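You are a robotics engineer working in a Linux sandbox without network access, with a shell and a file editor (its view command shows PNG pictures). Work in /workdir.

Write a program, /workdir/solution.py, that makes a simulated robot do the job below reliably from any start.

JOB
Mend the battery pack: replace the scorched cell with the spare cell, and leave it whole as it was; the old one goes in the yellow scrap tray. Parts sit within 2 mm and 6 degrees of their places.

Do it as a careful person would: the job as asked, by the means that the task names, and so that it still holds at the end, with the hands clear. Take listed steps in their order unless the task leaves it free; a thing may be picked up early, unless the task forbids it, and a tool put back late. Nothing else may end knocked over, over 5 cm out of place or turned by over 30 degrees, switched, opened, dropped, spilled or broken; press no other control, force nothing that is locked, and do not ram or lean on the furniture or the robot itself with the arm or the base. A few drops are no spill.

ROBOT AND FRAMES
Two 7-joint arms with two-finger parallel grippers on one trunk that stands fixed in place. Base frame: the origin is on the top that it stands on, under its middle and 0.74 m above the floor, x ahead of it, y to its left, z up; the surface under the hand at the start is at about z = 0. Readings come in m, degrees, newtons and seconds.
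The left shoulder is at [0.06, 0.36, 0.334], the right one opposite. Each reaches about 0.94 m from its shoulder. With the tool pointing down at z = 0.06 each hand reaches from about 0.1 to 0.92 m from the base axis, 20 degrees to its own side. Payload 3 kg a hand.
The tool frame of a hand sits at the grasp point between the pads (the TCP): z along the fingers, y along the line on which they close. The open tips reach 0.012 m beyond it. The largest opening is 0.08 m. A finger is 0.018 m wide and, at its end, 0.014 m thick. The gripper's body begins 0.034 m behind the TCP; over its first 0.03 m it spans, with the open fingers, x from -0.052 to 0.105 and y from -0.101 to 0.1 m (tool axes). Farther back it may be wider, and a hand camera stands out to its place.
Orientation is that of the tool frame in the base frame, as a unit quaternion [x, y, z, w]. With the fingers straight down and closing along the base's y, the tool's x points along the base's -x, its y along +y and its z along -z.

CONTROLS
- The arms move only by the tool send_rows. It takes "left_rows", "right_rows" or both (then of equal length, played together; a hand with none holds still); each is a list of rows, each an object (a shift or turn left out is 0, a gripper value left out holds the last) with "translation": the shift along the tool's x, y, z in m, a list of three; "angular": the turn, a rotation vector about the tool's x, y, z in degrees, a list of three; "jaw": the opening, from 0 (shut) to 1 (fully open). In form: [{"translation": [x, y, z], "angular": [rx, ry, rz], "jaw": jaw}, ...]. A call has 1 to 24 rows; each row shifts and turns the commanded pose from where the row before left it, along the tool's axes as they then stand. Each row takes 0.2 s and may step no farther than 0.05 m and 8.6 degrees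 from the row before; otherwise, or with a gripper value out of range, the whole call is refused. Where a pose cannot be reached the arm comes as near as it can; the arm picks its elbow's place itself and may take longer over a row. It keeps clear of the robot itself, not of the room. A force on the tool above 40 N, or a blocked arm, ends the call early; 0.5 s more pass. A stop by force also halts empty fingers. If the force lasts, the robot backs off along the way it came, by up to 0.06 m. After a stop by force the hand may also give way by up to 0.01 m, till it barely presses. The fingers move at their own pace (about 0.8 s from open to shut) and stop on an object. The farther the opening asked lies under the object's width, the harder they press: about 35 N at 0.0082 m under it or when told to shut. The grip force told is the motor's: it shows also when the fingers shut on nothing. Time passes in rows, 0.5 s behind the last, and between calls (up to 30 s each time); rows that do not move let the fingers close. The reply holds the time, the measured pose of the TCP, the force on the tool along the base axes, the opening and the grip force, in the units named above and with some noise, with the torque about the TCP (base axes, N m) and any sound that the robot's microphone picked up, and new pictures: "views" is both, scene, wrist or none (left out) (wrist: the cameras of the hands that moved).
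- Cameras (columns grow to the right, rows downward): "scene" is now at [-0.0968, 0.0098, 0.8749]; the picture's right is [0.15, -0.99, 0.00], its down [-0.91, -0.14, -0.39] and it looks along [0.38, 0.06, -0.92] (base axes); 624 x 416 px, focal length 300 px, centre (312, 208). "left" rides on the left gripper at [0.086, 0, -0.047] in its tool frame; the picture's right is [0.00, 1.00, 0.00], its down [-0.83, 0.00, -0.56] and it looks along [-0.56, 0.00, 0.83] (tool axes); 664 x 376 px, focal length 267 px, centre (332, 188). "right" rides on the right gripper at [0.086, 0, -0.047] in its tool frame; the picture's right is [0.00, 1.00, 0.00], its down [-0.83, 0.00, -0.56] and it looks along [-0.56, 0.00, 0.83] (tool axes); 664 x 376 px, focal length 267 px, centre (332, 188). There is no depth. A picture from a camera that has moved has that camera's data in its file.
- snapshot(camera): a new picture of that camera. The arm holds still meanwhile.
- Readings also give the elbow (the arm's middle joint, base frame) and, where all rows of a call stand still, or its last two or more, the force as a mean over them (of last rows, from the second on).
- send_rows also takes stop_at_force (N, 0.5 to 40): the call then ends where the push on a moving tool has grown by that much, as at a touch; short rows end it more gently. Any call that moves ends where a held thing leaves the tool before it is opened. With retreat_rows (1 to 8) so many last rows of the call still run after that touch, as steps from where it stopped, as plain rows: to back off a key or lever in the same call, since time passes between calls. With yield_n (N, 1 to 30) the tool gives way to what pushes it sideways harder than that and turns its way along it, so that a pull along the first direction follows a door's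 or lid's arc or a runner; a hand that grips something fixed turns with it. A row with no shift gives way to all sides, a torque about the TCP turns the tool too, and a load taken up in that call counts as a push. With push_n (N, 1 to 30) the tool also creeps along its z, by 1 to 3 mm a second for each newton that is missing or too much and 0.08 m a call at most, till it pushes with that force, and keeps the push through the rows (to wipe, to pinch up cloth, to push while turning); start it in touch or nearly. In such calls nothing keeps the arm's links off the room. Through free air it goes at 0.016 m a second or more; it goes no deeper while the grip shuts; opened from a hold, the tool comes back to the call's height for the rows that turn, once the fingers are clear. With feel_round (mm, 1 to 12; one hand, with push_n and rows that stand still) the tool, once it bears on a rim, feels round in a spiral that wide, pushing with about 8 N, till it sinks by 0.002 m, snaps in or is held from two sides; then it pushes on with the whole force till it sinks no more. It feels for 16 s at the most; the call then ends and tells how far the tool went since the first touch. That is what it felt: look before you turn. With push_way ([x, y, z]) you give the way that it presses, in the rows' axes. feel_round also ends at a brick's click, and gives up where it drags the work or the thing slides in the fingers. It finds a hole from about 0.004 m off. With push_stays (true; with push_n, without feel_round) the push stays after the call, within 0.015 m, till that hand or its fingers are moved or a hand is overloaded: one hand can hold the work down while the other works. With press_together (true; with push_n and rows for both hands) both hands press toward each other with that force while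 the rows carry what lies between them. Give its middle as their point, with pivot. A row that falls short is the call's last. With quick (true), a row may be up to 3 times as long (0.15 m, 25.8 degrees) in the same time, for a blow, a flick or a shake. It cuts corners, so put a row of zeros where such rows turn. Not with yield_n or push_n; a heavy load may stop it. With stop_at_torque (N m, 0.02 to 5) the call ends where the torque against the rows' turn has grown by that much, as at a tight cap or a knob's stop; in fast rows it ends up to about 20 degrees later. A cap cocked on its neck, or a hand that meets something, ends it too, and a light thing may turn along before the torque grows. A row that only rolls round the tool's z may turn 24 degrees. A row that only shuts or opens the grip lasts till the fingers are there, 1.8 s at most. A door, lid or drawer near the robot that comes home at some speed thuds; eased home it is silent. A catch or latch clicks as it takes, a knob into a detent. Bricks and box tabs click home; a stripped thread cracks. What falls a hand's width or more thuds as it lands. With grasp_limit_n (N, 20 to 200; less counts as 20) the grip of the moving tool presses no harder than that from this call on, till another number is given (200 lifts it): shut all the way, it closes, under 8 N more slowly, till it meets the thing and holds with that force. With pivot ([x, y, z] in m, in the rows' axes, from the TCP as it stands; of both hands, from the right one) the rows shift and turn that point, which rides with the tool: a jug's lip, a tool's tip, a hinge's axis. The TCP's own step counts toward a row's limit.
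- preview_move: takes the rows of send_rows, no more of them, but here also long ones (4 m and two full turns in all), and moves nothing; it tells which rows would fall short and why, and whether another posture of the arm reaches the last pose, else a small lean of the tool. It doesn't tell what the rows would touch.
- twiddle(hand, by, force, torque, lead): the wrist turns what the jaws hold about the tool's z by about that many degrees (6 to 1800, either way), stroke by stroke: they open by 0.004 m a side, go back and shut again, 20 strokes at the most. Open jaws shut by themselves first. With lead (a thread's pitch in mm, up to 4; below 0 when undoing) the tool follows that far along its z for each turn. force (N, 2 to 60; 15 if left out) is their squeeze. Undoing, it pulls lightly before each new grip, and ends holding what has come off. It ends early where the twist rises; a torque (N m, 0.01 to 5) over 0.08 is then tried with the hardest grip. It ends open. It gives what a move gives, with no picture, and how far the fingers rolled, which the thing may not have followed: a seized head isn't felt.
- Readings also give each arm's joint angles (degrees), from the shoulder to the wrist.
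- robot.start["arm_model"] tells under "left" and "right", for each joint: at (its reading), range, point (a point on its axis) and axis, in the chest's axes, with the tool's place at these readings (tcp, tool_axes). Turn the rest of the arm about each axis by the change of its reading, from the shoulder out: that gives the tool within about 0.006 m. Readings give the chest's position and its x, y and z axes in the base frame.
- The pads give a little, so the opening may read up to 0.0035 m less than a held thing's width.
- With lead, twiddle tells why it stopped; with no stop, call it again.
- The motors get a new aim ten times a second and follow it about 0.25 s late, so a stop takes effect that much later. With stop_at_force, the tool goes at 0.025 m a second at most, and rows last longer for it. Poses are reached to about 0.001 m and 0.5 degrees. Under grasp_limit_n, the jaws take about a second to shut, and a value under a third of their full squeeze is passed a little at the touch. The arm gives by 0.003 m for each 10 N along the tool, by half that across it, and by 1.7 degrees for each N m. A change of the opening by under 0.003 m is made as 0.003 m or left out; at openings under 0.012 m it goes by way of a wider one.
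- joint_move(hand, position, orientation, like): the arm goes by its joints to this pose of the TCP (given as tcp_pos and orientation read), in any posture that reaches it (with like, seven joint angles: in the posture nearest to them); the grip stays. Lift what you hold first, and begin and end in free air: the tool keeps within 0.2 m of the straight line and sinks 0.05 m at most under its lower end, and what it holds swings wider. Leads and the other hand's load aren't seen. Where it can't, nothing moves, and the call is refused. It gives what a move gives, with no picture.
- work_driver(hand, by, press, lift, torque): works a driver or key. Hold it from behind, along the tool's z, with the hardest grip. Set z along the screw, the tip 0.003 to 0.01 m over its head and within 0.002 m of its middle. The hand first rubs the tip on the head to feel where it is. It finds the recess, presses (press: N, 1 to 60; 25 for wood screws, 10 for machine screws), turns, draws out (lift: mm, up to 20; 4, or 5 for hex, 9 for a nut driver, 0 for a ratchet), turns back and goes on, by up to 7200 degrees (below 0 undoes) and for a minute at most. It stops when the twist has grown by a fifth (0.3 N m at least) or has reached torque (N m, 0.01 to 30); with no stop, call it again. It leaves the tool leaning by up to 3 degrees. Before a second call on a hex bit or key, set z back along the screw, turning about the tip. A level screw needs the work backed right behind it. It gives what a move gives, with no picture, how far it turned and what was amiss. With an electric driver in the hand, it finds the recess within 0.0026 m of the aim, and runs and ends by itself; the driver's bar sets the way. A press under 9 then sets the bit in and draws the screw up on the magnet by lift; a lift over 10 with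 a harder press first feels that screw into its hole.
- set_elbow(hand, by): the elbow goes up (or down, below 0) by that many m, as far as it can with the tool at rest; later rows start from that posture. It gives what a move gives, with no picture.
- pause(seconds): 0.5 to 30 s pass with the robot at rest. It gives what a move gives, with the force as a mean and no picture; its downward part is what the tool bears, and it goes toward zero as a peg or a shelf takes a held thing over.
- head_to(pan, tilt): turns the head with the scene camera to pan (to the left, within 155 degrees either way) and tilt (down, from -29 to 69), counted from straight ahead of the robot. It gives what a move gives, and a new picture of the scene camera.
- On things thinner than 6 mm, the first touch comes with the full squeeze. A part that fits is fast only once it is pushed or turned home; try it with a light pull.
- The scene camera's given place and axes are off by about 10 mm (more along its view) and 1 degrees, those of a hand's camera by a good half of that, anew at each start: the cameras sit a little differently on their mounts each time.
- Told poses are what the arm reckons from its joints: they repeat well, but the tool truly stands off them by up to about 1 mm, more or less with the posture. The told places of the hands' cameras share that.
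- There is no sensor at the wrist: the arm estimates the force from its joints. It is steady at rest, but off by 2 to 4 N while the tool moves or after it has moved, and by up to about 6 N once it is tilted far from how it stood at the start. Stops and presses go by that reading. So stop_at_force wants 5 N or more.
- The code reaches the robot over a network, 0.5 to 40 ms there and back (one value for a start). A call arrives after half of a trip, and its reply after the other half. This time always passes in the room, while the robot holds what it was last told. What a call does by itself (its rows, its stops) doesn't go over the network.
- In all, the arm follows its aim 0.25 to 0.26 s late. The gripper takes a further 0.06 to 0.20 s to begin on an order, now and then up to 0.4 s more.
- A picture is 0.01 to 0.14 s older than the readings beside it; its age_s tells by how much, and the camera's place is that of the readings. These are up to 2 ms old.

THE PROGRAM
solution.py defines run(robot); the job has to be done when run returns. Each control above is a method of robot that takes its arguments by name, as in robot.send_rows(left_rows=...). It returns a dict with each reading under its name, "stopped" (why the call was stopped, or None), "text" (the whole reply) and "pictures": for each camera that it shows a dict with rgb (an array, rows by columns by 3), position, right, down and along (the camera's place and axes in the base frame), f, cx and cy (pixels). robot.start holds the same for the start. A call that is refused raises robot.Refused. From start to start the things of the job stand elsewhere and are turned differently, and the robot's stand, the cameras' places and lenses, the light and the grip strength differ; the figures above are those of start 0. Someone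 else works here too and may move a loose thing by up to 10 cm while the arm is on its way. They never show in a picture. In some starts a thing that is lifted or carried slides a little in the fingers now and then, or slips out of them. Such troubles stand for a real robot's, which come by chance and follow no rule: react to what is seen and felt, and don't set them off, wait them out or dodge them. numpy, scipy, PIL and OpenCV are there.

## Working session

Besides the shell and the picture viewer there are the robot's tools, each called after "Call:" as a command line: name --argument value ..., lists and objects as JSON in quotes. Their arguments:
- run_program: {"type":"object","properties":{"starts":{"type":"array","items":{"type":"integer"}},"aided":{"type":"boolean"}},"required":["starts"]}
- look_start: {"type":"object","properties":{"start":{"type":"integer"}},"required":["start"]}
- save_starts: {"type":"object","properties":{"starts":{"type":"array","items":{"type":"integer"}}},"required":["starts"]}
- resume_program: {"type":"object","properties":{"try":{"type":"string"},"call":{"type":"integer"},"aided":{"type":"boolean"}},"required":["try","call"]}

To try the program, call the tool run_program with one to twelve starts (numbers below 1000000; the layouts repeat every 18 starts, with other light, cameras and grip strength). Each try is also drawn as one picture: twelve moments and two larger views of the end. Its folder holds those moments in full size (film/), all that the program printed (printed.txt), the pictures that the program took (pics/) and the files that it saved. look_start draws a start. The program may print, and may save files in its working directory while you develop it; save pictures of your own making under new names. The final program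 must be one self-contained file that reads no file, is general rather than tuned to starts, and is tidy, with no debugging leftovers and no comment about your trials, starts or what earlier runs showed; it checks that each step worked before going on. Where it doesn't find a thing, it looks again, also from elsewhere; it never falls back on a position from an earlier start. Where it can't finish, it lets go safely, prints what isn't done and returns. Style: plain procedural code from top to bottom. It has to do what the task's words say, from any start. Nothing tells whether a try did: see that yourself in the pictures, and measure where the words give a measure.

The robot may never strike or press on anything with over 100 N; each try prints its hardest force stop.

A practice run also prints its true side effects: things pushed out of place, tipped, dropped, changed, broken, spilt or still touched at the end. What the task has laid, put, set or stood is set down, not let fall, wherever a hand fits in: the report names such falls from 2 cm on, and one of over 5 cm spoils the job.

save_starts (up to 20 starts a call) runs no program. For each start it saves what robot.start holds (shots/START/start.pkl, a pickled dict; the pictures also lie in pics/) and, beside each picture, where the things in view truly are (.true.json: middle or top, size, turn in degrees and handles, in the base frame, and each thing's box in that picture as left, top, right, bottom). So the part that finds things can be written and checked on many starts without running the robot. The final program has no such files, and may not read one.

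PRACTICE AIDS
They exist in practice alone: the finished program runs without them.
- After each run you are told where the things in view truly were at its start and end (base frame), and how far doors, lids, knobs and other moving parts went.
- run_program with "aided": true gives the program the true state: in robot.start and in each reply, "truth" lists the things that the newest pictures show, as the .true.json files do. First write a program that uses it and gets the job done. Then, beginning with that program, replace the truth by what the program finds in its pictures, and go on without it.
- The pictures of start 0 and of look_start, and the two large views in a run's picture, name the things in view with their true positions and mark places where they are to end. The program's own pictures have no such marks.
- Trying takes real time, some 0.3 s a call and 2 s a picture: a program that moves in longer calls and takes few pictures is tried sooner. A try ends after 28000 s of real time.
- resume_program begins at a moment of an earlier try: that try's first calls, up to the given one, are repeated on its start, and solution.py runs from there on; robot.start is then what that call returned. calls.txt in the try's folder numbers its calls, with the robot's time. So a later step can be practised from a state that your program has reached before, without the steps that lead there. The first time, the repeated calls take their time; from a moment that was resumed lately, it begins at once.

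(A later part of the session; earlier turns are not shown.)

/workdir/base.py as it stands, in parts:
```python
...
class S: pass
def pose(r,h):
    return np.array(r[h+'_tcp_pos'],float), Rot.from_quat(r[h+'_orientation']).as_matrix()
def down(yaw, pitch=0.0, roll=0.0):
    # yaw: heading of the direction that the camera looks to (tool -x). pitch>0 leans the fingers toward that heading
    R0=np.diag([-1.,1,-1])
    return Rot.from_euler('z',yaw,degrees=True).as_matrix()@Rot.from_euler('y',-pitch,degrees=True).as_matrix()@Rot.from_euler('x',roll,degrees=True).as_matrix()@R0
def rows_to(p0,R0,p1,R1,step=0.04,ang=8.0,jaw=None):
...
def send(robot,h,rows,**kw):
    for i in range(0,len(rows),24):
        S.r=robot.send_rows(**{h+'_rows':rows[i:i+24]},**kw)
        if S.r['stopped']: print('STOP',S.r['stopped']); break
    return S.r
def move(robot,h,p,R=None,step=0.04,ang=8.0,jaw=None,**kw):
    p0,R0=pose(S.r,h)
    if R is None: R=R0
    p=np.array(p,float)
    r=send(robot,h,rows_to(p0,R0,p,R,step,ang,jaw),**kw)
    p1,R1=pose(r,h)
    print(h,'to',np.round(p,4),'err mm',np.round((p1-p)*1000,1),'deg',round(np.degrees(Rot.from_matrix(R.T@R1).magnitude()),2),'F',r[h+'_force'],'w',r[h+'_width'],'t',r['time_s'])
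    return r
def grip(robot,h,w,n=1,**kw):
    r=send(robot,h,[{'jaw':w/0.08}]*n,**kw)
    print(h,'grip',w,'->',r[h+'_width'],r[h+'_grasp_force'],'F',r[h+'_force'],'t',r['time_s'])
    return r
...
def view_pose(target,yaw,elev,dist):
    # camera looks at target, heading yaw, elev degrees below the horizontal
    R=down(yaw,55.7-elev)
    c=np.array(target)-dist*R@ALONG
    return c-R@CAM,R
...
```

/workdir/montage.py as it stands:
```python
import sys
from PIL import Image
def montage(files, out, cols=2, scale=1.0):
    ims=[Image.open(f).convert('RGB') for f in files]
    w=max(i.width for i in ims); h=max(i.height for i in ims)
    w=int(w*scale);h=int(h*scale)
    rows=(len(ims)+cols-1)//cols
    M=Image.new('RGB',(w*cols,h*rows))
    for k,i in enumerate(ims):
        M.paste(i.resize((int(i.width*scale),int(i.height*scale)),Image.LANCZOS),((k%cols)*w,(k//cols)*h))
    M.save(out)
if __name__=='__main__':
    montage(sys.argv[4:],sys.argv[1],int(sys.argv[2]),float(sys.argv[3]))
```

```bash
cd /workdir; ls runs/002_start0 runs/002_start0/*/; cat runs/002_start0/calls.txt; python3 montage.py v/a.png 2 1.4 $(ls runs/002_start0/pics/*right.png | sed -n 2,5p);  python3 montage.py v/b.png 2 1.4 $(ls runs/002_start0/pics/*right.png | sed -n 6,11p)
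```

```text
runs/002_start0:
calls.txt
film
film.png
pics
printed.txt
solution.py

runs/002_start0/film/:
00_0s.png
01_0s.png
02_6s.png
03_6s.png
04_6s.png
05_11s.png
06_11s.png
07_17s.png
08_17s.png
09_17s.png
10_17s.png
11_17s.png

runs/002_start0/pics/:
000_left.json
000_left.png
000_right.json
000_right.png
000_scene.json
000_scene.png
003_right.json
003_right.png
005_right.json
005_right.png
008_right.json
008_right.png
010_right.json
010_right.png
012_right.json
012_right.png
015_right.json
015_right.png
017_right.json
017_right.png
019_right.json
019_right.png
021_right.json
021_right.png
024_right.json
024_right.png
1 1.6 s send_rows
2 3.6 s send_rows
3 3.7 s snapshot
4 4.8 s send_rows
5 4.8 s snapshot
6 6.0 s send_rows
7 6.0 s snapshot
8 8.3 s send_rows
9 8.3 s snapshot
10 9.7 s send_rows
11 9.7 s snapshot
12 11.1 s send_rows
13 11.1 s snapshot
14 12.2 s send_rows
15 12.2 s snapshot
16 13.4 s send_rows
17 13.4 s snapshot
18 15.4 s send_rows
19 15.5 s snapshot
20 16.6 s send_rows
21 16.6 s snapshot
```

View /workdir/v/a.png

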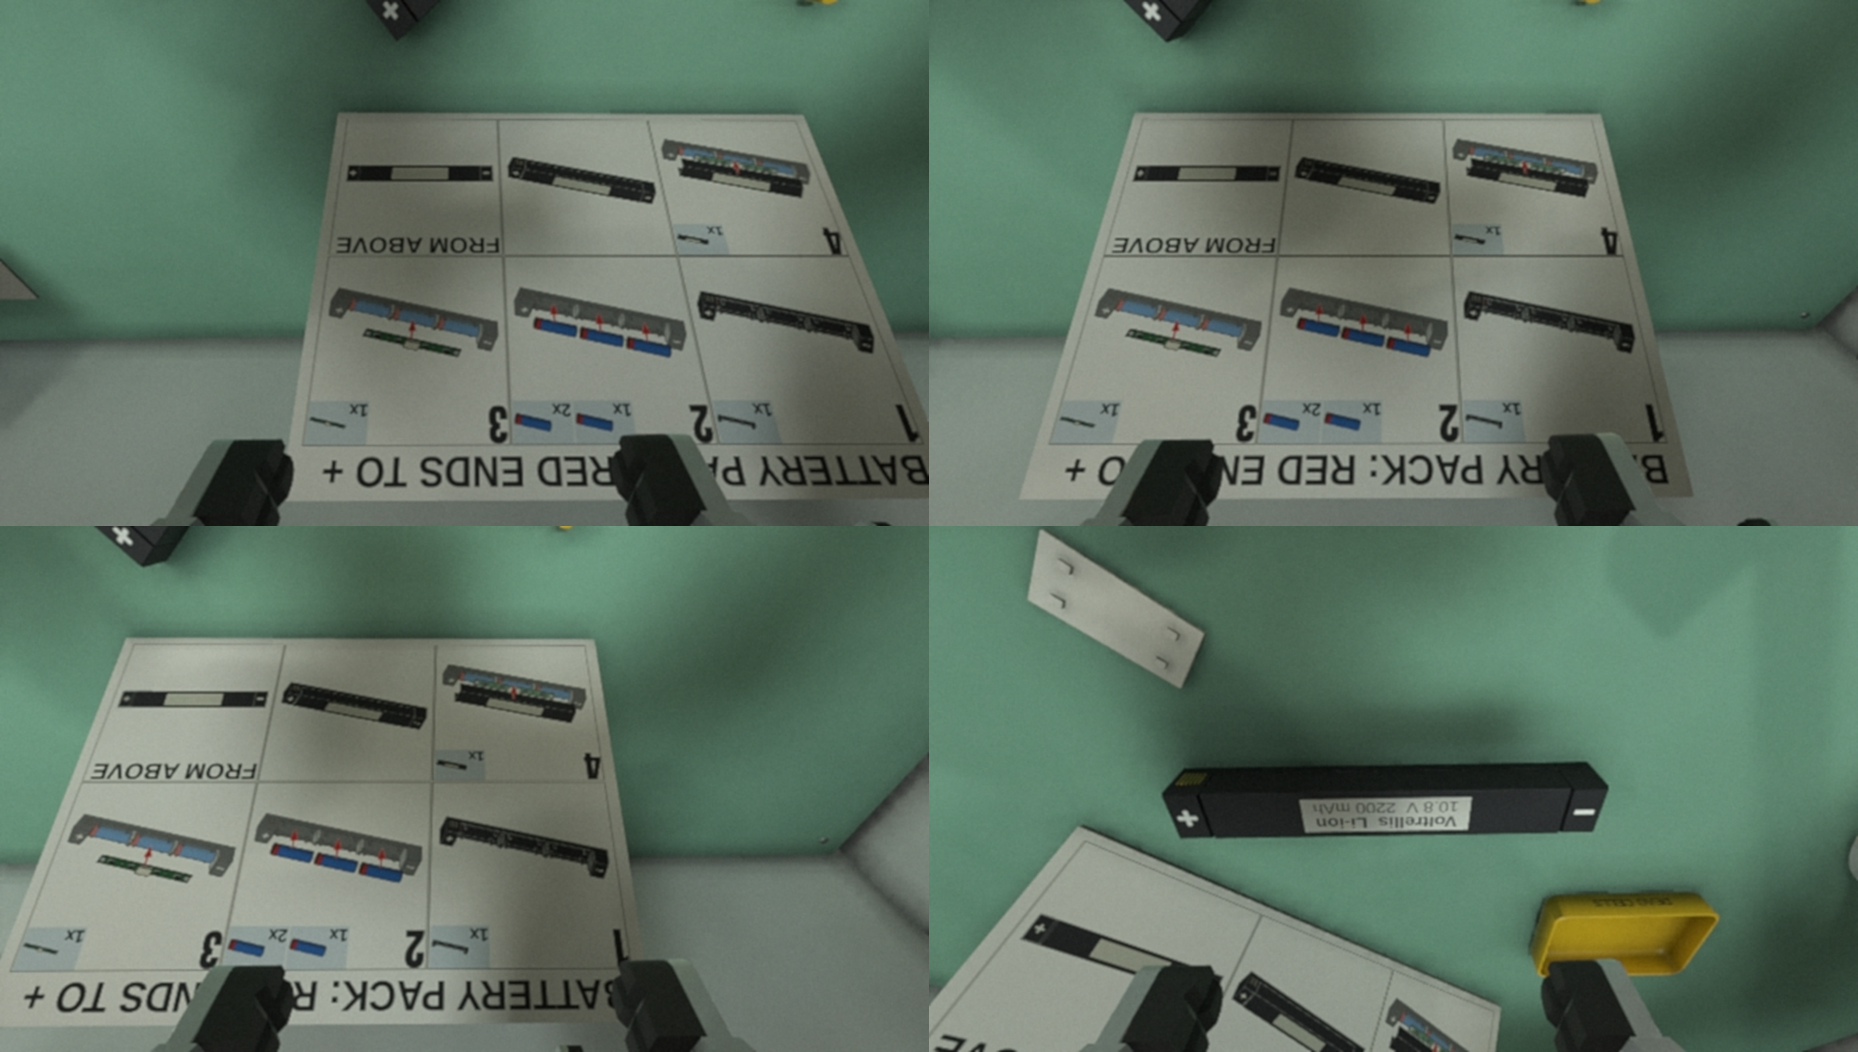

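View /workdir/v/b.png

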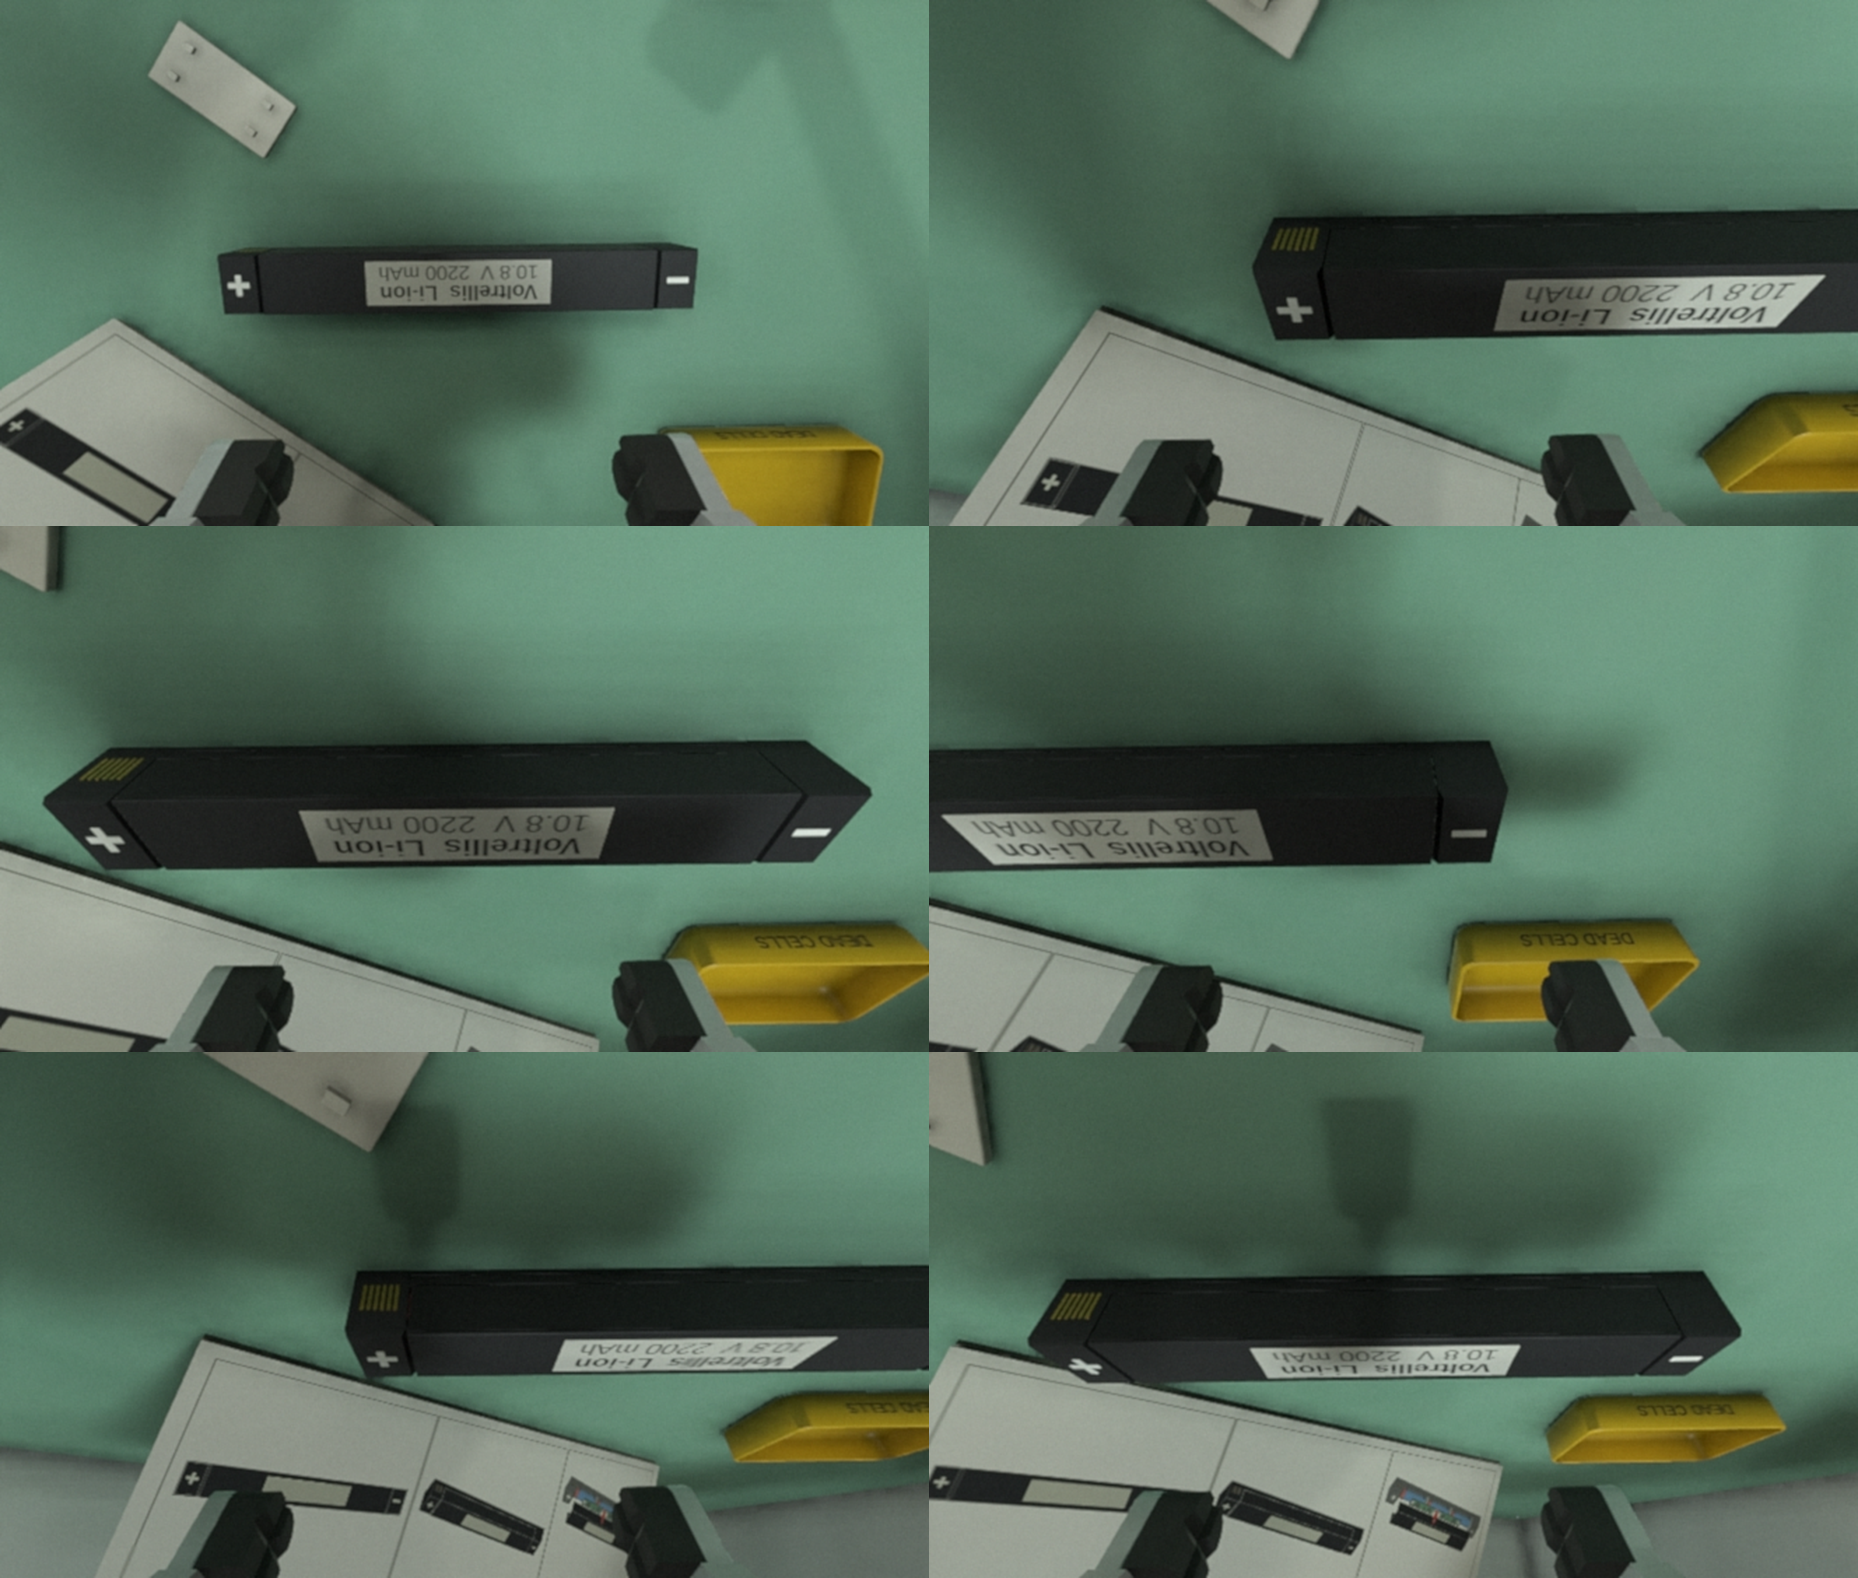

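```bash
cd /workdir; cat > main.py <<'E'
def run(robot):
    S.r=robot.start
    h='right'
    move(robot,h,[0.42,-0.3,0.36],down(0))
    for y,z,x in ((0.058-0.135,0.165,0.535),(0.058,0.165,0.535),(0.058+0.135,0.165,0.535),(0.058+0.135,0.075,0.475)):
        p,R=view_pose([x,y,z],0,45,0.17)
        move(robot,h,p,R)
        robot.snapshot(camera=h)
    c=np.array([0.283,0.005,0.0]); a=-53
    u=np.array([np.cos(np.radians(a)),np.sin(np.radians(a)),0])
    Z=np.array([0,0,1.])
    move(robot,h,c+0.12*Z,down(a+180),views='wrist')
    move(robot,h,c+0.025*Z,down(a+180),jaw=0.7,views='wrist')
    grip(robot,h,0.0,grasp_limit_n=30)
    for k in range(6):
        r=send(robot,h,[{'translation':[0,0,-0.002]}]+[{}]*2,views='wrist' if k in(2,5) else 'none'); print(r['text'])
    r=move(robot,h,c+0.1*Z,down(a+180),step=0.01,views='both'); print(r['text']); print(r['truth'])
E
cat base.py main.py > solution.py
```

```text
(no output)
```

Call:
run_program --starts '[0]' --aided true

```text
start 0: the program ran to its end; ended at 23 s after 19 calls; force stops 0; side effects: pk cover is still touched; picture: runs/003_start0/film.png
truly, at the start (base frame, m): battery pack shell middle [0.283, 0.005, 0.016], turned -53.0 degrees; spare cell middle [0.214, -0.267, 0.009], turned 174.0 degrees; pack cover middle [0.283, 0.005, 0.02], turned -53.0 degrees; scrap top [0.285, 0.25, 0.004], turned -52.0 degrees; leaflet middle [0.532, 0.058, 0.133], turned -91.0 degrees; spare cell rest middle [0.278, -0.165, 0.003], turned -90.0 degrees; yellow scrap tray middle [0.285, 0.25, 0.013], turned -52.0 degrees
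truly, at the end (base frame, m): battery pack shell middle [0.283, 0.005, 0.09], turned -53.0 degrees; spare cell middle [0.214, -0.267, 0.009], turned 174.0 degrees; pack cover middle [0.283, 0.005, 0.094], turned -53.0 degrees; scrap top [0.285, 0.25, 0.004], turned -52.0 degrees; spare cell rest middle [0.278, -0.165, 0.003], turned -90.0 degrees; leaflet middle [0.532, 0.058, 0.133], turned -91.0 degrees; yellow scrap tray middle [0.285, 0.25, 0.013], turned -52.0 degrees
t_grasp_force: 0.0
left_joint angles: [6.5, 4.1, 3.8, 120.6, -0.3, 55.3, 10.5]
left_elbow: [0.1631, 0.3429, 0.6431]
right_tcp_pos: [0.2832, 0.0043, 0.0373]
right_orientation: [0.895, -0.447, 0.0, -0.001]
right_force: [0.8, 1.3, -2.7]
right_mean force: [0.74, 1.25, -2.67]
right_ft_torque: [-0.12, 0.11, -0.15]
right_width: 0.0336
right_grasp_force: 27.4
right_joint angles: [20.5, 23.9, 29.7, 146.4, -43.4, 16.8, -36.7]
right_elbow: [0.2269, -0.2539, 0.594]
right joints allow a turn about the tool's z of: [230.0, -190.0]
chest position: [-0.0003, 0.0001, 0.3341]
chest axes: [[1.0, 0.0, 0.0], [0.0, 1.0, 0.0], [0.0, 0.0, 1.0]]
head pan, tilt: [8.8, 67.1]
right to [0.283 0.005 0.1  ] err mm [ 0.2 -0.3 -0.3] deg 0.42 F [1.4, 0.9, -3.2] w 0.0336 t 23.3
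time_s: 23.3
left_tcp_pos: [0.6066, 0.262, 0.2858]
left_orientation: [-0.001, 1.0, 0.0, 0.0]
left_force: [-1.0, 1.2, 0.9]
left_ft_torque: [0.02, -0.38, 0.01]
left_width: 0.08
left_grasp_force: 0.1
left_joint angles: [6.5, 4.1, 3.8, 120.6, -0.3, 55.3, 10.5]
left_elbow: [0.1631, 0.3429, 0.6431]
right_tcp_pos: [0.2832, 0.0047, 0.0997]
right_orientation: [0.895, -0.447, 0.002, 0.003]
right_force: [1.4, 0.9, -3.2]
right_ft_torque: [-0.3, 0.24, -0.21]
right_width: 0.0336
right_grasp_force: 26.9
right_joint angles: [7.2, 12.4, 47.1, 150.1, -23.9, 23.5, -51.1]
right_elbow: [0.174, -0.285, 0.6311]
right joints allow a turn about the tool's z of: [180.0, -180.0]
chest position: [-0.0003, 0.0001, 0.3341]
chest axes: [[1.0, 0.0, 0.0], [0.0, 1.0, 0.0], [0.0, 0.0, 1.0]]
head pan, tilt: [8.8, 67.1]
[{'name': 'battery pack shell', 'centre': [0.283, 0.005, 0.09], 'size': [0.26, 0.034, 0.031], 'yaw': -53.0, 'tilt': 0, 'foot_top_z': [0.074, 0.107]}, {'name': 'spare cell', 'centre': [0.214, -0.267, 0.009], 'size': [0.064, 0.018, 0.018], 'yaw': 174.0, 'tilt': 0, 'foot_top_z': [0.0, 0.018]}, {'name': 'pack cover', 'centre': [0.283, 0.005, 0.094], 'size': [0.215, 0.034, 0.023], 'yaw': -53.0, 'tilt': 0, 'foot_top_z': [0.082, 0.107]}, {'name': 'scrap', 'top': [0.285, 0.25, 0.004], 'size': [0.124, 0.079], 'yaw': -52.0}, {'name': 'spare cell rest', 'centre': [0.278, -0.165, 0.003], 'size': [0.076, 0.036, 0.007], 'yaw': -90.0, 'tilt': 0, 'foot_top_z': [0.0, 0.007]}, {'name': 'leaflet', 'centre': [0.532, 0.058, 0.133], 'size': [0.42, 0.193, 0.265], 'yaw': -91.0, 'tilt': 0, 'foot_top_z': [0.0, 0.265]}, {'name': 'yellow scrap tray', 'centre': [0.285, 0.25, 0.013], 'size': [0.13, 0.085, 0.025], 'yaw': -52.0, 'tilt': 0, 'foot_top_z': [0.0, 0.025]}]
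```

```bash
cd /workdir; cat > rot.py <<'E'
import sys,numpy as np
from PIL import Image
# montage of wrist pictures, turned upright, brightened
out,cols,scale,gam=sys.argv[1],int(sys.argv[2]),float(sys.argv[3]),float(sys.argv[4])
ims=[]
for f in sys.argv[5:]:
    i=Image.open(f).convert('RGB')
    if 'scene' not in f and 'film' not in f: i=i.rotate(180)
    i=Image.fromarray((255*(np.asarray(i)/255.)**gam).astype(np.uint8))
    ims.append(i.resize((int(i.width*scale),int(i.height*scale)),Image.BICUBIC))
w=max(i.width for i in ims);h=max(i.height for i in ims)
M=Image.new('RGB',(w*cols,h*((len(ims)+cols-1)//cols)))
for k,i in enumerate(ims): M.paste(i,((k%cols)*w,(k//cols)*h))
M.save(out)
E
grep -E "^right (to|grip)|mean force|sound" runs/003_start0/printed.txt; ls runs/003_start0/pics/*png; python3 rot.py v/a.png 2 1.4 0.7 $(ls runs/003_start0/pics/*right.png | sed -n 2,7p)
```

```text
right to [ 0.42 -0.3   0.36] err mm [-0.5 -0.2 -0.7] deg 0.23 F [0.8, -0.5, -0.1] w 0.08 t 1.6
right to [ 0.5081 -0.077   0.255 ] err mm [ 0.  -0.9  0.6] deg 0.51 F [-0.2, 0.6, -2.3] w 0.08 t 4.2
right to [0.5081 0.058  0.255 ] err mm [ 0.   0.6 -0.1] deg 0.35 F [0.9, 1.9, -0.7] w 0.08 t 5.6
right to [0.5081 0.193  0.255 ] err mm [ -0.5 -78.7  -0. ] deg 0.47 F [0.3, 0.5, -2.0] w 0.08 t 6.6
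right to [0.4481 0.193  0.165 ] err mm [ 59.3 -77.7  90.2] deg 0.47 F [0.0, 0.3, -1.0] w 0.08 t 8.1
right to [0.283 0.005 0.12 ] err mm [-0.8  1.2 -1.5] deg 0.35 F [0.9, 1.1, -0.1] w 0.08 t 11.9
right to [0.283 0.005 0.025] err mm [ 0.4 -0.1  0.1] deg 0.14 F [0.9, 0.5, 0.7] w 0.056 t 13.0
right grip 0.0 -> 0.0336 27.4 F [0.9, 1.0, 1.1] t 14.6
left_mean force: [-0.97, 1.25, 0.84]
right_mean force: [1.27, 1.25, -1.87]
left_mean force: [-0.95, 1.26, 0.86]
right_mean force: [0.84, 0.95, -1.99]
left_mean force: [-0.96, 1.26, 0.86]
right_mean force: [0.74, 0.94, -1.55]
left_mean force: [-0.98, 1.24, 0.87]
right_mean force: [0.31, 0.89, -1.52]
left_mean force: [-0.96, 1.24, 0.86]
right_mean force: [0.1, 0.97, -2.41]
left_mean force: [-0.96, 1.25, 0.85]
right_mean force: [0.74, 1.25, -2.67]
right to [0.283 0.005 0.1  ] err mm [ 0.2 -0.3 -0.3] deg 0.42 F [1.4, 0.9, -3.2] w 0.0336 t 23.3
runs/003_start0/pics/000_left.png
runs/003_start0/pics/000_right.png
runs/003_start0/pics/000_scene.png
runs/003_start0/pics/003_right.png
runs/003_start0/pics/006_right.png
runs/003_start0/pics/008_right.png
runs/003_start0/pics/010_right.png
runs/003_start0/pics/011_right.png
runs/003_start0/pics/013_right.png
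runs/003_start0/pics/017_right.png
runs/003_start0/pics/021_right.png
runs/003_start0/pics/022_right.png
runs/003_start0/pics/022_scene.png
```

View /workdir/v/a.png

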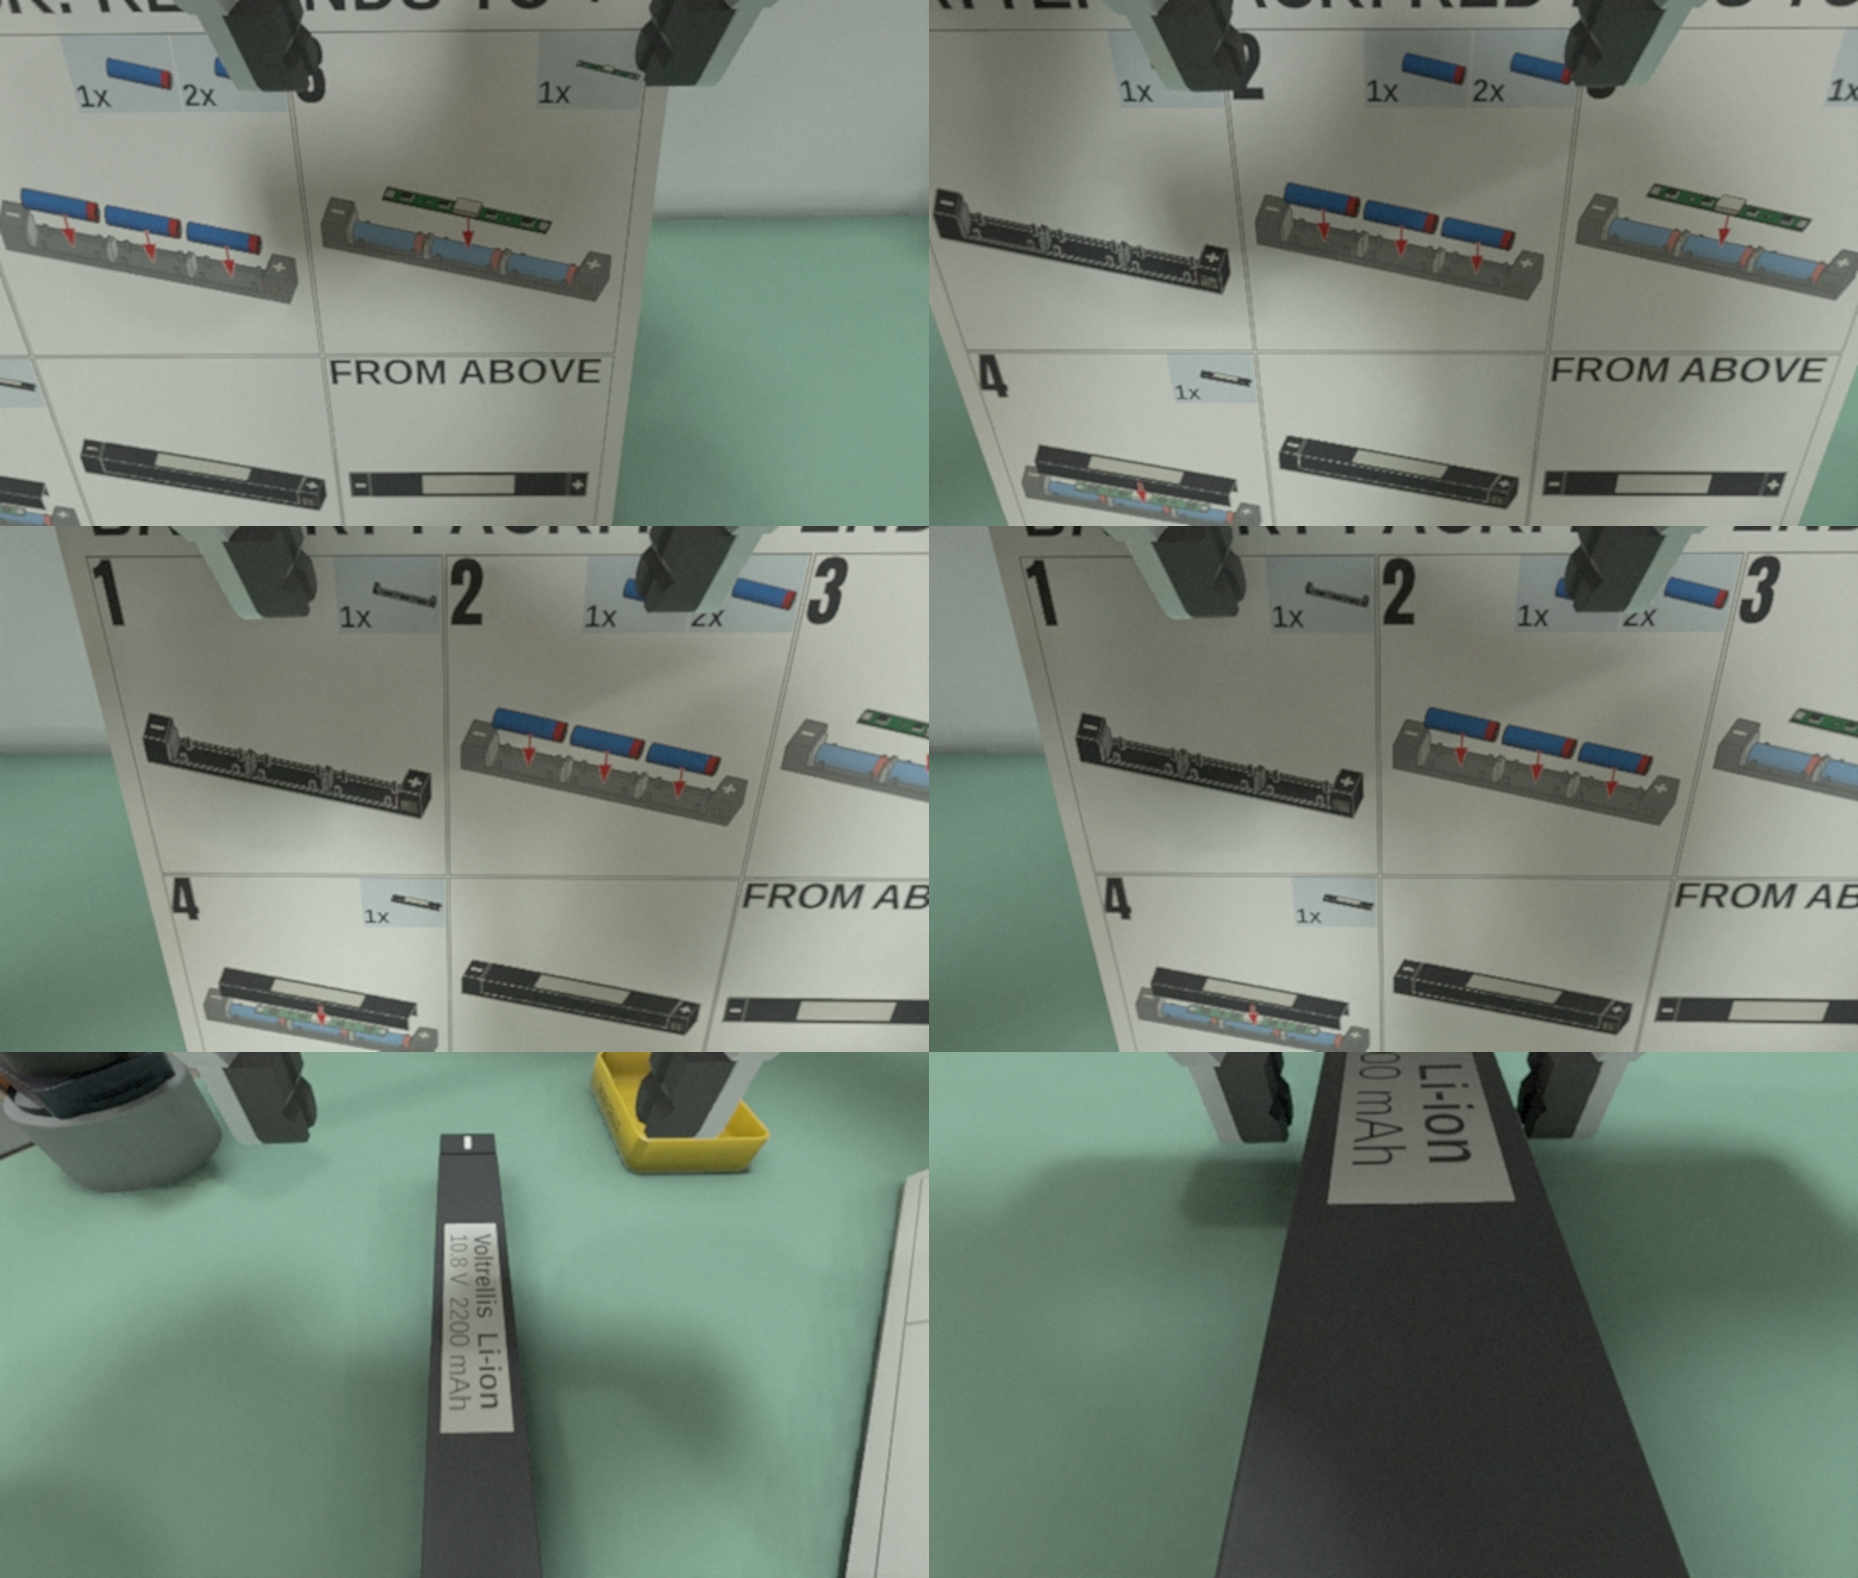

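View /workdir/runs/003_start0/film.png

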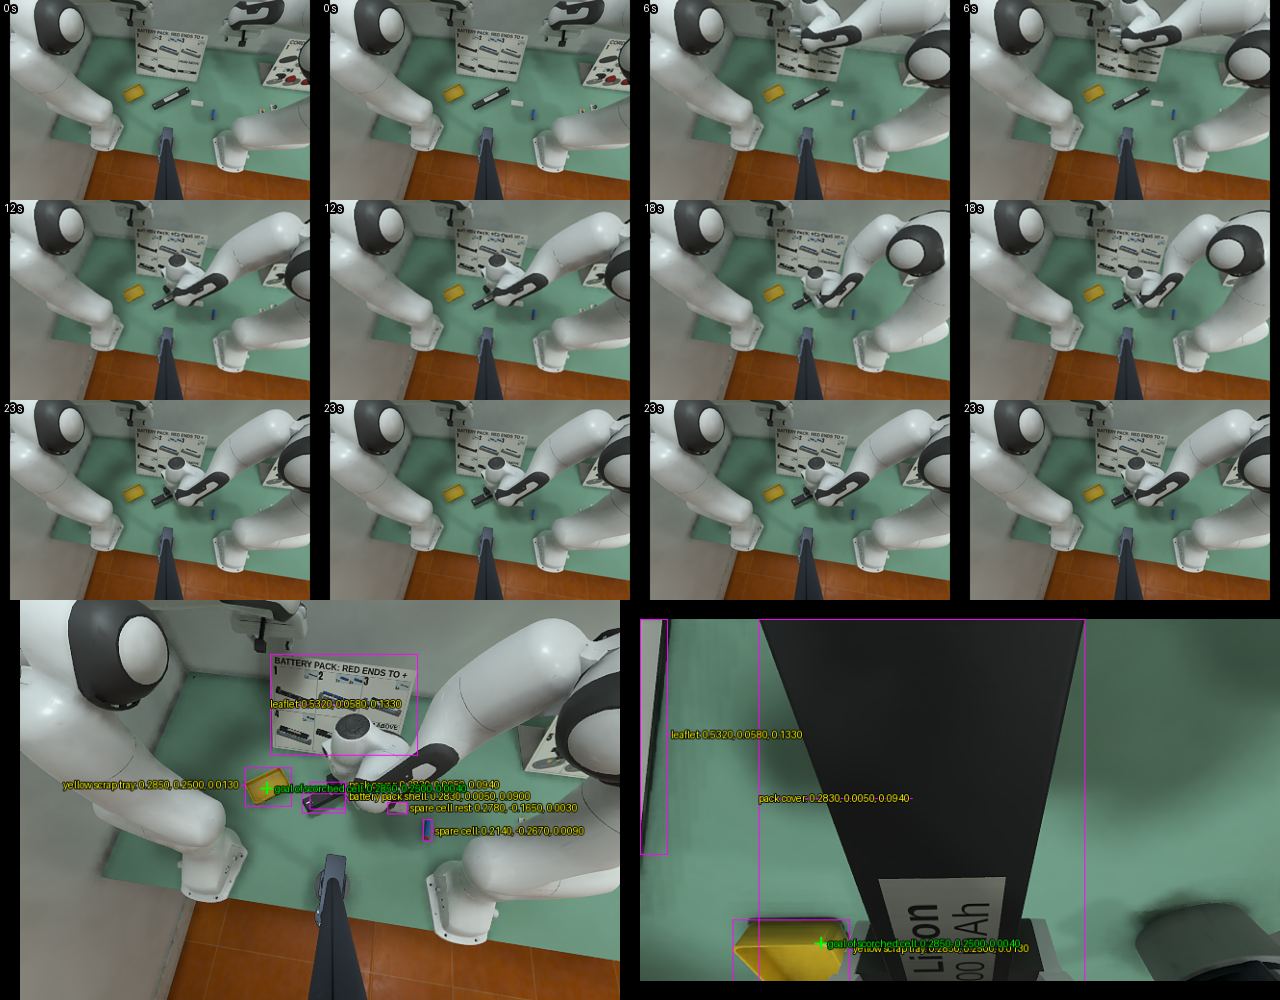

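```bash
cd /workdir; cat >> base.py <<'E'
Z=np.array([0,0,1.])
def unit(a): return np.array([np.cos(np.radians(a)),np.sin(np.radians(a)),0])
def show(r,names=('battery pack shell','pack cover')):
    for t in r.get('truth',[]):
        if names is None or t['name'] in names: print('    ',t['name'],t.get('centre'),t['size'],t['yaw'],t.get('tilt'),t.get('foot_top_z'))
def extra(r):
    for l in r['text'].split('\n'):
        if not l.startswith(('left_','right_','chest','head','time_s')) and 'joints allow' not in l: print('    >>',l)
def preview(robot,h,p,R):
    p0,R0=pose(S.r,h)
    r=robot.preview_move(**{h+'_rows':rows_to(p0,R0,np.array(p),R,0.02,8)[:24]})
    print(r['text']); return r
E
cat > main.py <<'E'
def run(robot):
    S.r=robot.start
    c=np.array([0.283,0.005,0.0]); a=-53; u=unit(a)
    move(robot,'left',[0.36,0.30,0.33],down(0))
    move(robot,'right',[0.36,-0.30,0.30],down(0))
    RL=down(a,15)
    move(robot,'left',c-0.119*u+0.10*Z,RL)
    move(robot,'left',c-0.119*u+0.022*Z,RL,jaw=0.7)
    grip(robot,'left',0.0,grasp_limit_n=200)
    RR=down(a+180,15)
    move(robot,'right',c+0.08*u+0.10*Z,RR)
    move(robot,'right',c+0.05*u+0.025*Z,RR,jaw=0.7)
    r=preview(robot,'right',c-0.09*u+0.025*Z,RR); print(r.keys())
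    r=move(robot,'right',c-0.09*u+0.025*Z,RR,step=0.01,views='both'); extra(r)
    print('s',(pose(r,'right')[0]-c)@u)
    print(r['text'])
    grip(robot,'right',0.0,grasp_limit_n=60)
    p=pose(S.r,'right')[0]
    for k in range(8):
        r=send(robot,'right',[{'translation':(RR.T@Z*0.003).tolist()}]+[{}]*2,views='scene'); print(k,r['right_tcp_pos'],r['right_force'],r['left_tcp_pos'],r['left_force'],r['left_ft_torque']); extra(r); show(r)
    r=robot.snapshot(camera='left')
    r=robot.snapshot(camera='right')
E
cat base.py main.py > solution.py
```

```text
(no output)
```

Call:
run_program --starts '[0]' --aided true

```text
start 0: the program ran to its end; ended at 29 s after 20 calls; force stops 0; side effects: pk cover is still touched; picture: runs/004_start0/film.png
truly, at the start (base frame, m): battery pack shell middle [0.283, 0.005, 0.016], turned -53.0 degrees; spare cell middle [0.214, -0.267, 0.009], turned 174.0 degrees; pack cover middle [0.283, 0.005, 0.02], turned -53.0 degrees; scrap top [0.285, 0.25, 0.004], turned -52.0 degrees; leaflet middle [0.532, 0.058, 0.133], turned -91.0 degrees; spare cell rest middle [0.278, -0.165, 0.003], turned -90.0 degrees; yellow scrap tray middle [0.285, 0.25, 0.013], turned -52.0 degrees
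truly, at the end (base frame, m): battery pack shell middle [0.283, 0.005, 0.04], turned -53.0 degrees; lithium cell middle [0.239, 0.063, 0.036], turned -53.0 degrees; spare cell middle [0.214, -0.267, 0.009], turned 174.0 degrees; protection board middle [0.283, 0.006, 0.049], turned -53.0 degrees; pack cover middle [0.283, 0.005, 0.044], turned -53.0 degrees; scorched cell middle [0.283, 0.005, 0.036], turned -53.0 degrees; scrap top [0.285, 0.25, 0.004], turned -52.0 degrees; yellow scrap tray middle [0.285, 0.25, 0.013], turned -52.0 degrees; spare cell rest middle [0.278, -0.165, 0.003], turned -90.0 degrees; leaflet middle [0.532, 0.058, 0.133], turned -91.0 degrees
-0.178, 0.5821]
right joints allow a turn about the tool's z of: [0.0, -190.0]
chest position: [-0.0003, 0.0001, 0.3341]
chest axes: [[1.0, 0.0, 0.0], [0.0, 1.0, 0.0], [0.0, 0.0, 1.0]]
head pan, tilt: [8.8, 67.1]
right grip 0.0 -> 0.0336 34.8 F [-0.3, 1.7, -0.1] t 19.7
0 [0.2287, 0.0763, 0.0274] [-0.9, 1.8, -2.8] [0.277, 0.185, 0.1982] [0.3, 3.9, 0.4] [-0.38, -0.22, -0.16]
     battery pack shell [0.283, 0.005, 0.018] [0.26, 0.034, 0.031] -53.0 0 [0.001, 0.034]
     pack cover [0.283, 0.005, 0.022] [0.215, 0.034, 0.023] -53.0 0 [0.01, 0.034]
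1 [0.2284, 0.0769, 0.0314] [-0.4, 1.4, -2.6] [0.2771, 0.185, 0.1982] [0.3, 3.9, 0.3] [-0.38, -0.23, -0.16]
     battery pack shell [0.283, 0.006, 0.022] [0.26, 0.034, 0.031] -53.0 0 [0.005, 0.038]
     pack cover [0.283, 0.006, 0.026] [0.215, 0.034, 0.023] -53.0 0 [0.014, 0.038]
2 [0.2289, 0.0764, 0.0338] [0.2, 1.5, -2.7] [0.2771, 0.185, 0.1982] [0.4, 3.9, 0.4] [-0.37, -0.22, -0.16]
     battery pack shell [0.283, 0.005, 0.024] [0.26, 0.034, 0.031] -53.0 0 [0.008, 0.041]
     pack cover [0.283, 0.005, 0.028] [0.215, 0.034, 0.023] -53.0 0 [0.016, 0.04]
3 [0.2294, 0.0766, 0.0372] [-0.6, 1.4, -2.6] [0.2771, 0.185, 0.1982] [0.3, 3.9, 0.4] [-0.37, -0.23, -0.17]
     battery pack shell [0.283, 0.005, 0.027] [0.26, 0.034, 0.031] -53.0 0 [0.011, 0.044]
     pack cover [0.284, 0.005, 0.032] [0.215, 0.034, 0.023] -53.0 0 [0.019, 0.044]
4 [0.229, 0.0765, 0.04] [-1.4, 1.5, -2.6] [0.2771, 0.185, 0.1982] [0.3, 3.9, 0.3] [-0.38, -0.23, -0.16]
     battery pack shell [0.283, 0.005, 0.031] [0.26, 0.034, 0.031] -53.0 0 [0.015, 0.047]
     pack cover [0.283, 0.005, 0.035] [0.215, 0.034, 0.023] -53.0 0 [0.023, 0.047]
5 [0.2289, 0.0769, 0.0426] [-0.7, 1.7, -3.2] [0.2771, 0.185, 0.1982] [0.3, 3.9, 0.4] [-0.37, -0.23, -0.16]
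     battery pack shell [0.283, 0.005, 0.033] [0.26, 0.034, 0.031] -53.0 0 [0.017, 0.049]
     pack cover [0.283, 0.005, 0.037] [0.215, 0.034, 0.023] -53.0 0 [0.026, 0.049]
6 [0.229, 0.0771, 0.0459] [-0.8, 0.6, -2.7] [0.2771, 0.185, 0.1982] [0.3, 3.9, 0.4] [-0.37, -0.23, -0.16]
     battery pack shell [0.283, 0.006, 0.037] [0.26, 0.034, 0.031] -53.0 0 [0.021, 0.053]
     pack cover [0.283, 0.006, 0.041] [0.215, 0.034, 0.023] -53.0 0 [0.029, 0.052]
7 [0.2292, 0.0769, 0.0492] [-0.1, 0.6, -2.8] [0.277, 0.185, 0.1982] [0.3, 3.9, 0.3] [-0.37, -0.23, -0.17]
     battery pack shell [0.283, 0.005, 0.04] [0.26, 0.034, 0.031] -53.0 0 [0.024, 0.056]
     pack cover [0.283, 0.005, 0.044] [0.215, 0.034, 0.023] -53.0 0 [0.032, 0.056]
```

```bash
cd /workdir; cat $(ls -d runs/* | tail -1)/printed.txt
```

```text
left to [0.36 0.3  0.33] err mm [ 0.3  0.3 -0.5] deg 0.26 F [0.3, 0.2, 2.3] w 0.08 t 2.1
right to [ 0.36 -0.3   0.3 ] err mm [-0.4  0.2 -0.3] deg 0.34 F [0.0, 0.6, -2.2] w 0.08 t 3.9
left to [0.2114 0.1    0.1   ] err mm [ 66.8  88.6 103.4] deg 24.2 F [-0.5, 1.8, 0.9] w 0.08 t 6.5
left to [0.2114 0.1    0.022 ] err mm [ 65.6  85.  176.2] deg 23.73 F [0.3, 3.9, 0.3] w 0.056 t 7.7
left grip 0.0 -> 0.0 23.6 F [0.3, 3.9, 0.2] t 8.9
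right to [ 0.3311 -0.0589  0.1   ] err mm [0.8 0.7 0.8] deg 0.1 F [1.0, 1.5, 0.2] w 0.08 t 12.6
right to [ 0.3131 -0.0349  0.025 ] err mm [ 0.  -0.2 -0.7] deg 0.12 F [0.4, 1.6, -1.1] w 0.056 t 13.7
every row is in reach
dict_keys(['stopped', 'text', 'every row is in reach', 'truth', 'pictures'])
right to [0.2288 0.0769 0.025 ] err mm [ 0.1 -1.  -0.2] deg 0.09 F [0.6, 0.6, -1.5] w 0.056 t 18.0
s -0.08918145041487886
time_s: 18.0
left_tcp_pos: [0.277, 0.185, 0.1982]
left_orientation: [0.259, 0.963, -0.032, 0.065]
left_force: [0.2, 3.9, 0.3]
left_ft_torque: [-0.38, -0.23, -0.15]
left_width: 0.0
left_grasp_force: 23.9
left_joint angles: [-18.5, -98.2, 74.8, 173.8, 82.5, 94.8, -41.6]
left_elbow: [-0.214, 0.1841, 0.3101]
right_tcp_pos: [0.2289, 0.0759, 0.0248]
right_orientation: [0.887, -0.443, -0.117, -0.058]
right_force: [0.6, 0.6, -1.5]
right_ft_torque: [-0.06, 0.19, -0.24]
right_width: 0.056
right_grasp_force: 0.1
right_joint angles: [51.4, 26.6, 19.0, 142.0, 42.5, 6.5, -100.9]
right_elbow: [0.1711, -0.178, 0.5821]
right joints allow a turn about the tool's z of: [0.0, -190.0]
chest position: [-0.0003, 0.0001, 0.3341]
chest axes: [[1.0, 0.0, 0.0], [0.0, 1.0, 0.0], [0.0, 0.0, 1.0]]
head pan, tilt: [8.8, 67.1]
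right grip 0.0 -> 0.0336 34.8 F [-0.3, 1.7, -0.1] t 19.7
0 [0.2287, 0.0763, 0.0274] [-0.9, 1.8, -2.8] [0.277, 0.185, 0.1982] [0.3, 3.9, 0.4] [-0.38, -0.22, -0.16]
     battery pack shell [0.283, 0.005, 0.018] [0.26, 0.034, 0.031] -53.0 0 [0.001, 0.034]
     pack cover [0.283, 0.005, 0.022] [0.215, 0.034, 0.023] -53.0 0 [0.01, 0.034]
1 [0.2284, 0.0769, 0.0314] [-0.4, 1.4, -2.6] [0.2771, 0.185, 0.1982] [0.3, 3.9, 0.3] [-0.38, -0.23, -0.16]
     battery pack shell [0.283, 0.006, 0.022] [0.26, 0.034, 0.031] -53.0 0 [0.005, 0.038]
     pack cover [0.283, 0.006, 0.026] [0.215, 0.034, 0.023] -53.0 0 [0.014, 0.038]
2 [0.2289, 0.0764, 0.0338] [0.2, 1.5, -2.7] [0.2771, 0.185, 0.1982] [0.4, 3.9, 0.4] [-0.37, -0.22, -0.16]
     battery pack shell [0.283, 0.005, 0.024] [0.26, 0.034, 0.031] -53.0 0 [0.008, 0.041]
     pack cover [0.283, 0.005, 0.028] [0.215, 0.034, 0.023] -53.0 0 [0.016, 0.04]
3 [0.2294, 0.0766, 0.0372] [-0.6, 1.4, -2.6] [0.2771, 0.185, 0.1982] [0.3, 3.9, 0.4] [-0.37, -0.23, -0.17]
     battery pack shell [0.283, 0.005, 0.027] [0.26, 0.034, 0.031] -53.0 0 [0.011, 0.044]
     pack cover [0.284, 0.005, 0.032] [0.215, 0.034, 0.023] -53.0 0 [0.019, 0.044]
4 [0.229, 0.0765, 0.04] [-1.4, 1.5, -2.6] [0.2771, 0.185, 0.1982] [0.3, 3.9, 0.3] [-0.38, -0.23, -0.16]
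     battery pack shell [0.283, 0.005, 0.031] [0.26, 0.034, 0.031] -53.0 0 [0.015, 0.047]
     pack cover [0.283, 0.005, 0.035] [0.215, 0.034, 0.023] -53.0 0 [0.023, 0.047]
5 [0.2289, 0.0769, 0.0426] [-0.7, 1.7, -3.2] [0.2771, 0.185, 0.1982] [0.3, 3.9, 0.4] [-0.37, -0.23, -0.16]
     battery pack shell [0.283, 0.005, 0.033] [0.26, 0.034, 0.031] -53.0 0 [0.017, 0.049]
     pack cover [0.283, 0.005, 0.037] [0.215, 0.034, 0.023] -53.0 0 [0.026, 0.049]
6 [0.229, 0.0771, 0.0459] [-0.8, 0.6, -2.7] [0.2771, 0.185, 0.1982] [0.3, 3.9, 0.4] [-0.37, -0.23, -0.16]
     battery pack shell [0.283, 0.006, 0.037] [0.26, 0.034, 0.031] -53.0 0 [0.021, 0.053]
     pack cover [0.283, 0.006, 0.041] [0.215, 0.034, 0.023] -53.0 0 [0.029, 0.052]
7 [0.2292, 0.0769, 0.0492] [-0.1, 0.6, -2.8] [0.277, 0.185, 0.1982] [0.3, 3.9, 0.3] [-0.37, -0.23, -0.17]
     battery pack shell [0.283, 0.005, 0.04] [0.26, 0.034, 0.031] -53.0 0 [0.024, 0.056]
     pack cover [0.283, 0.005, 0.044] [0.215, 0.034, 0.023] -53.0 0 [0.032, 0.056]
```

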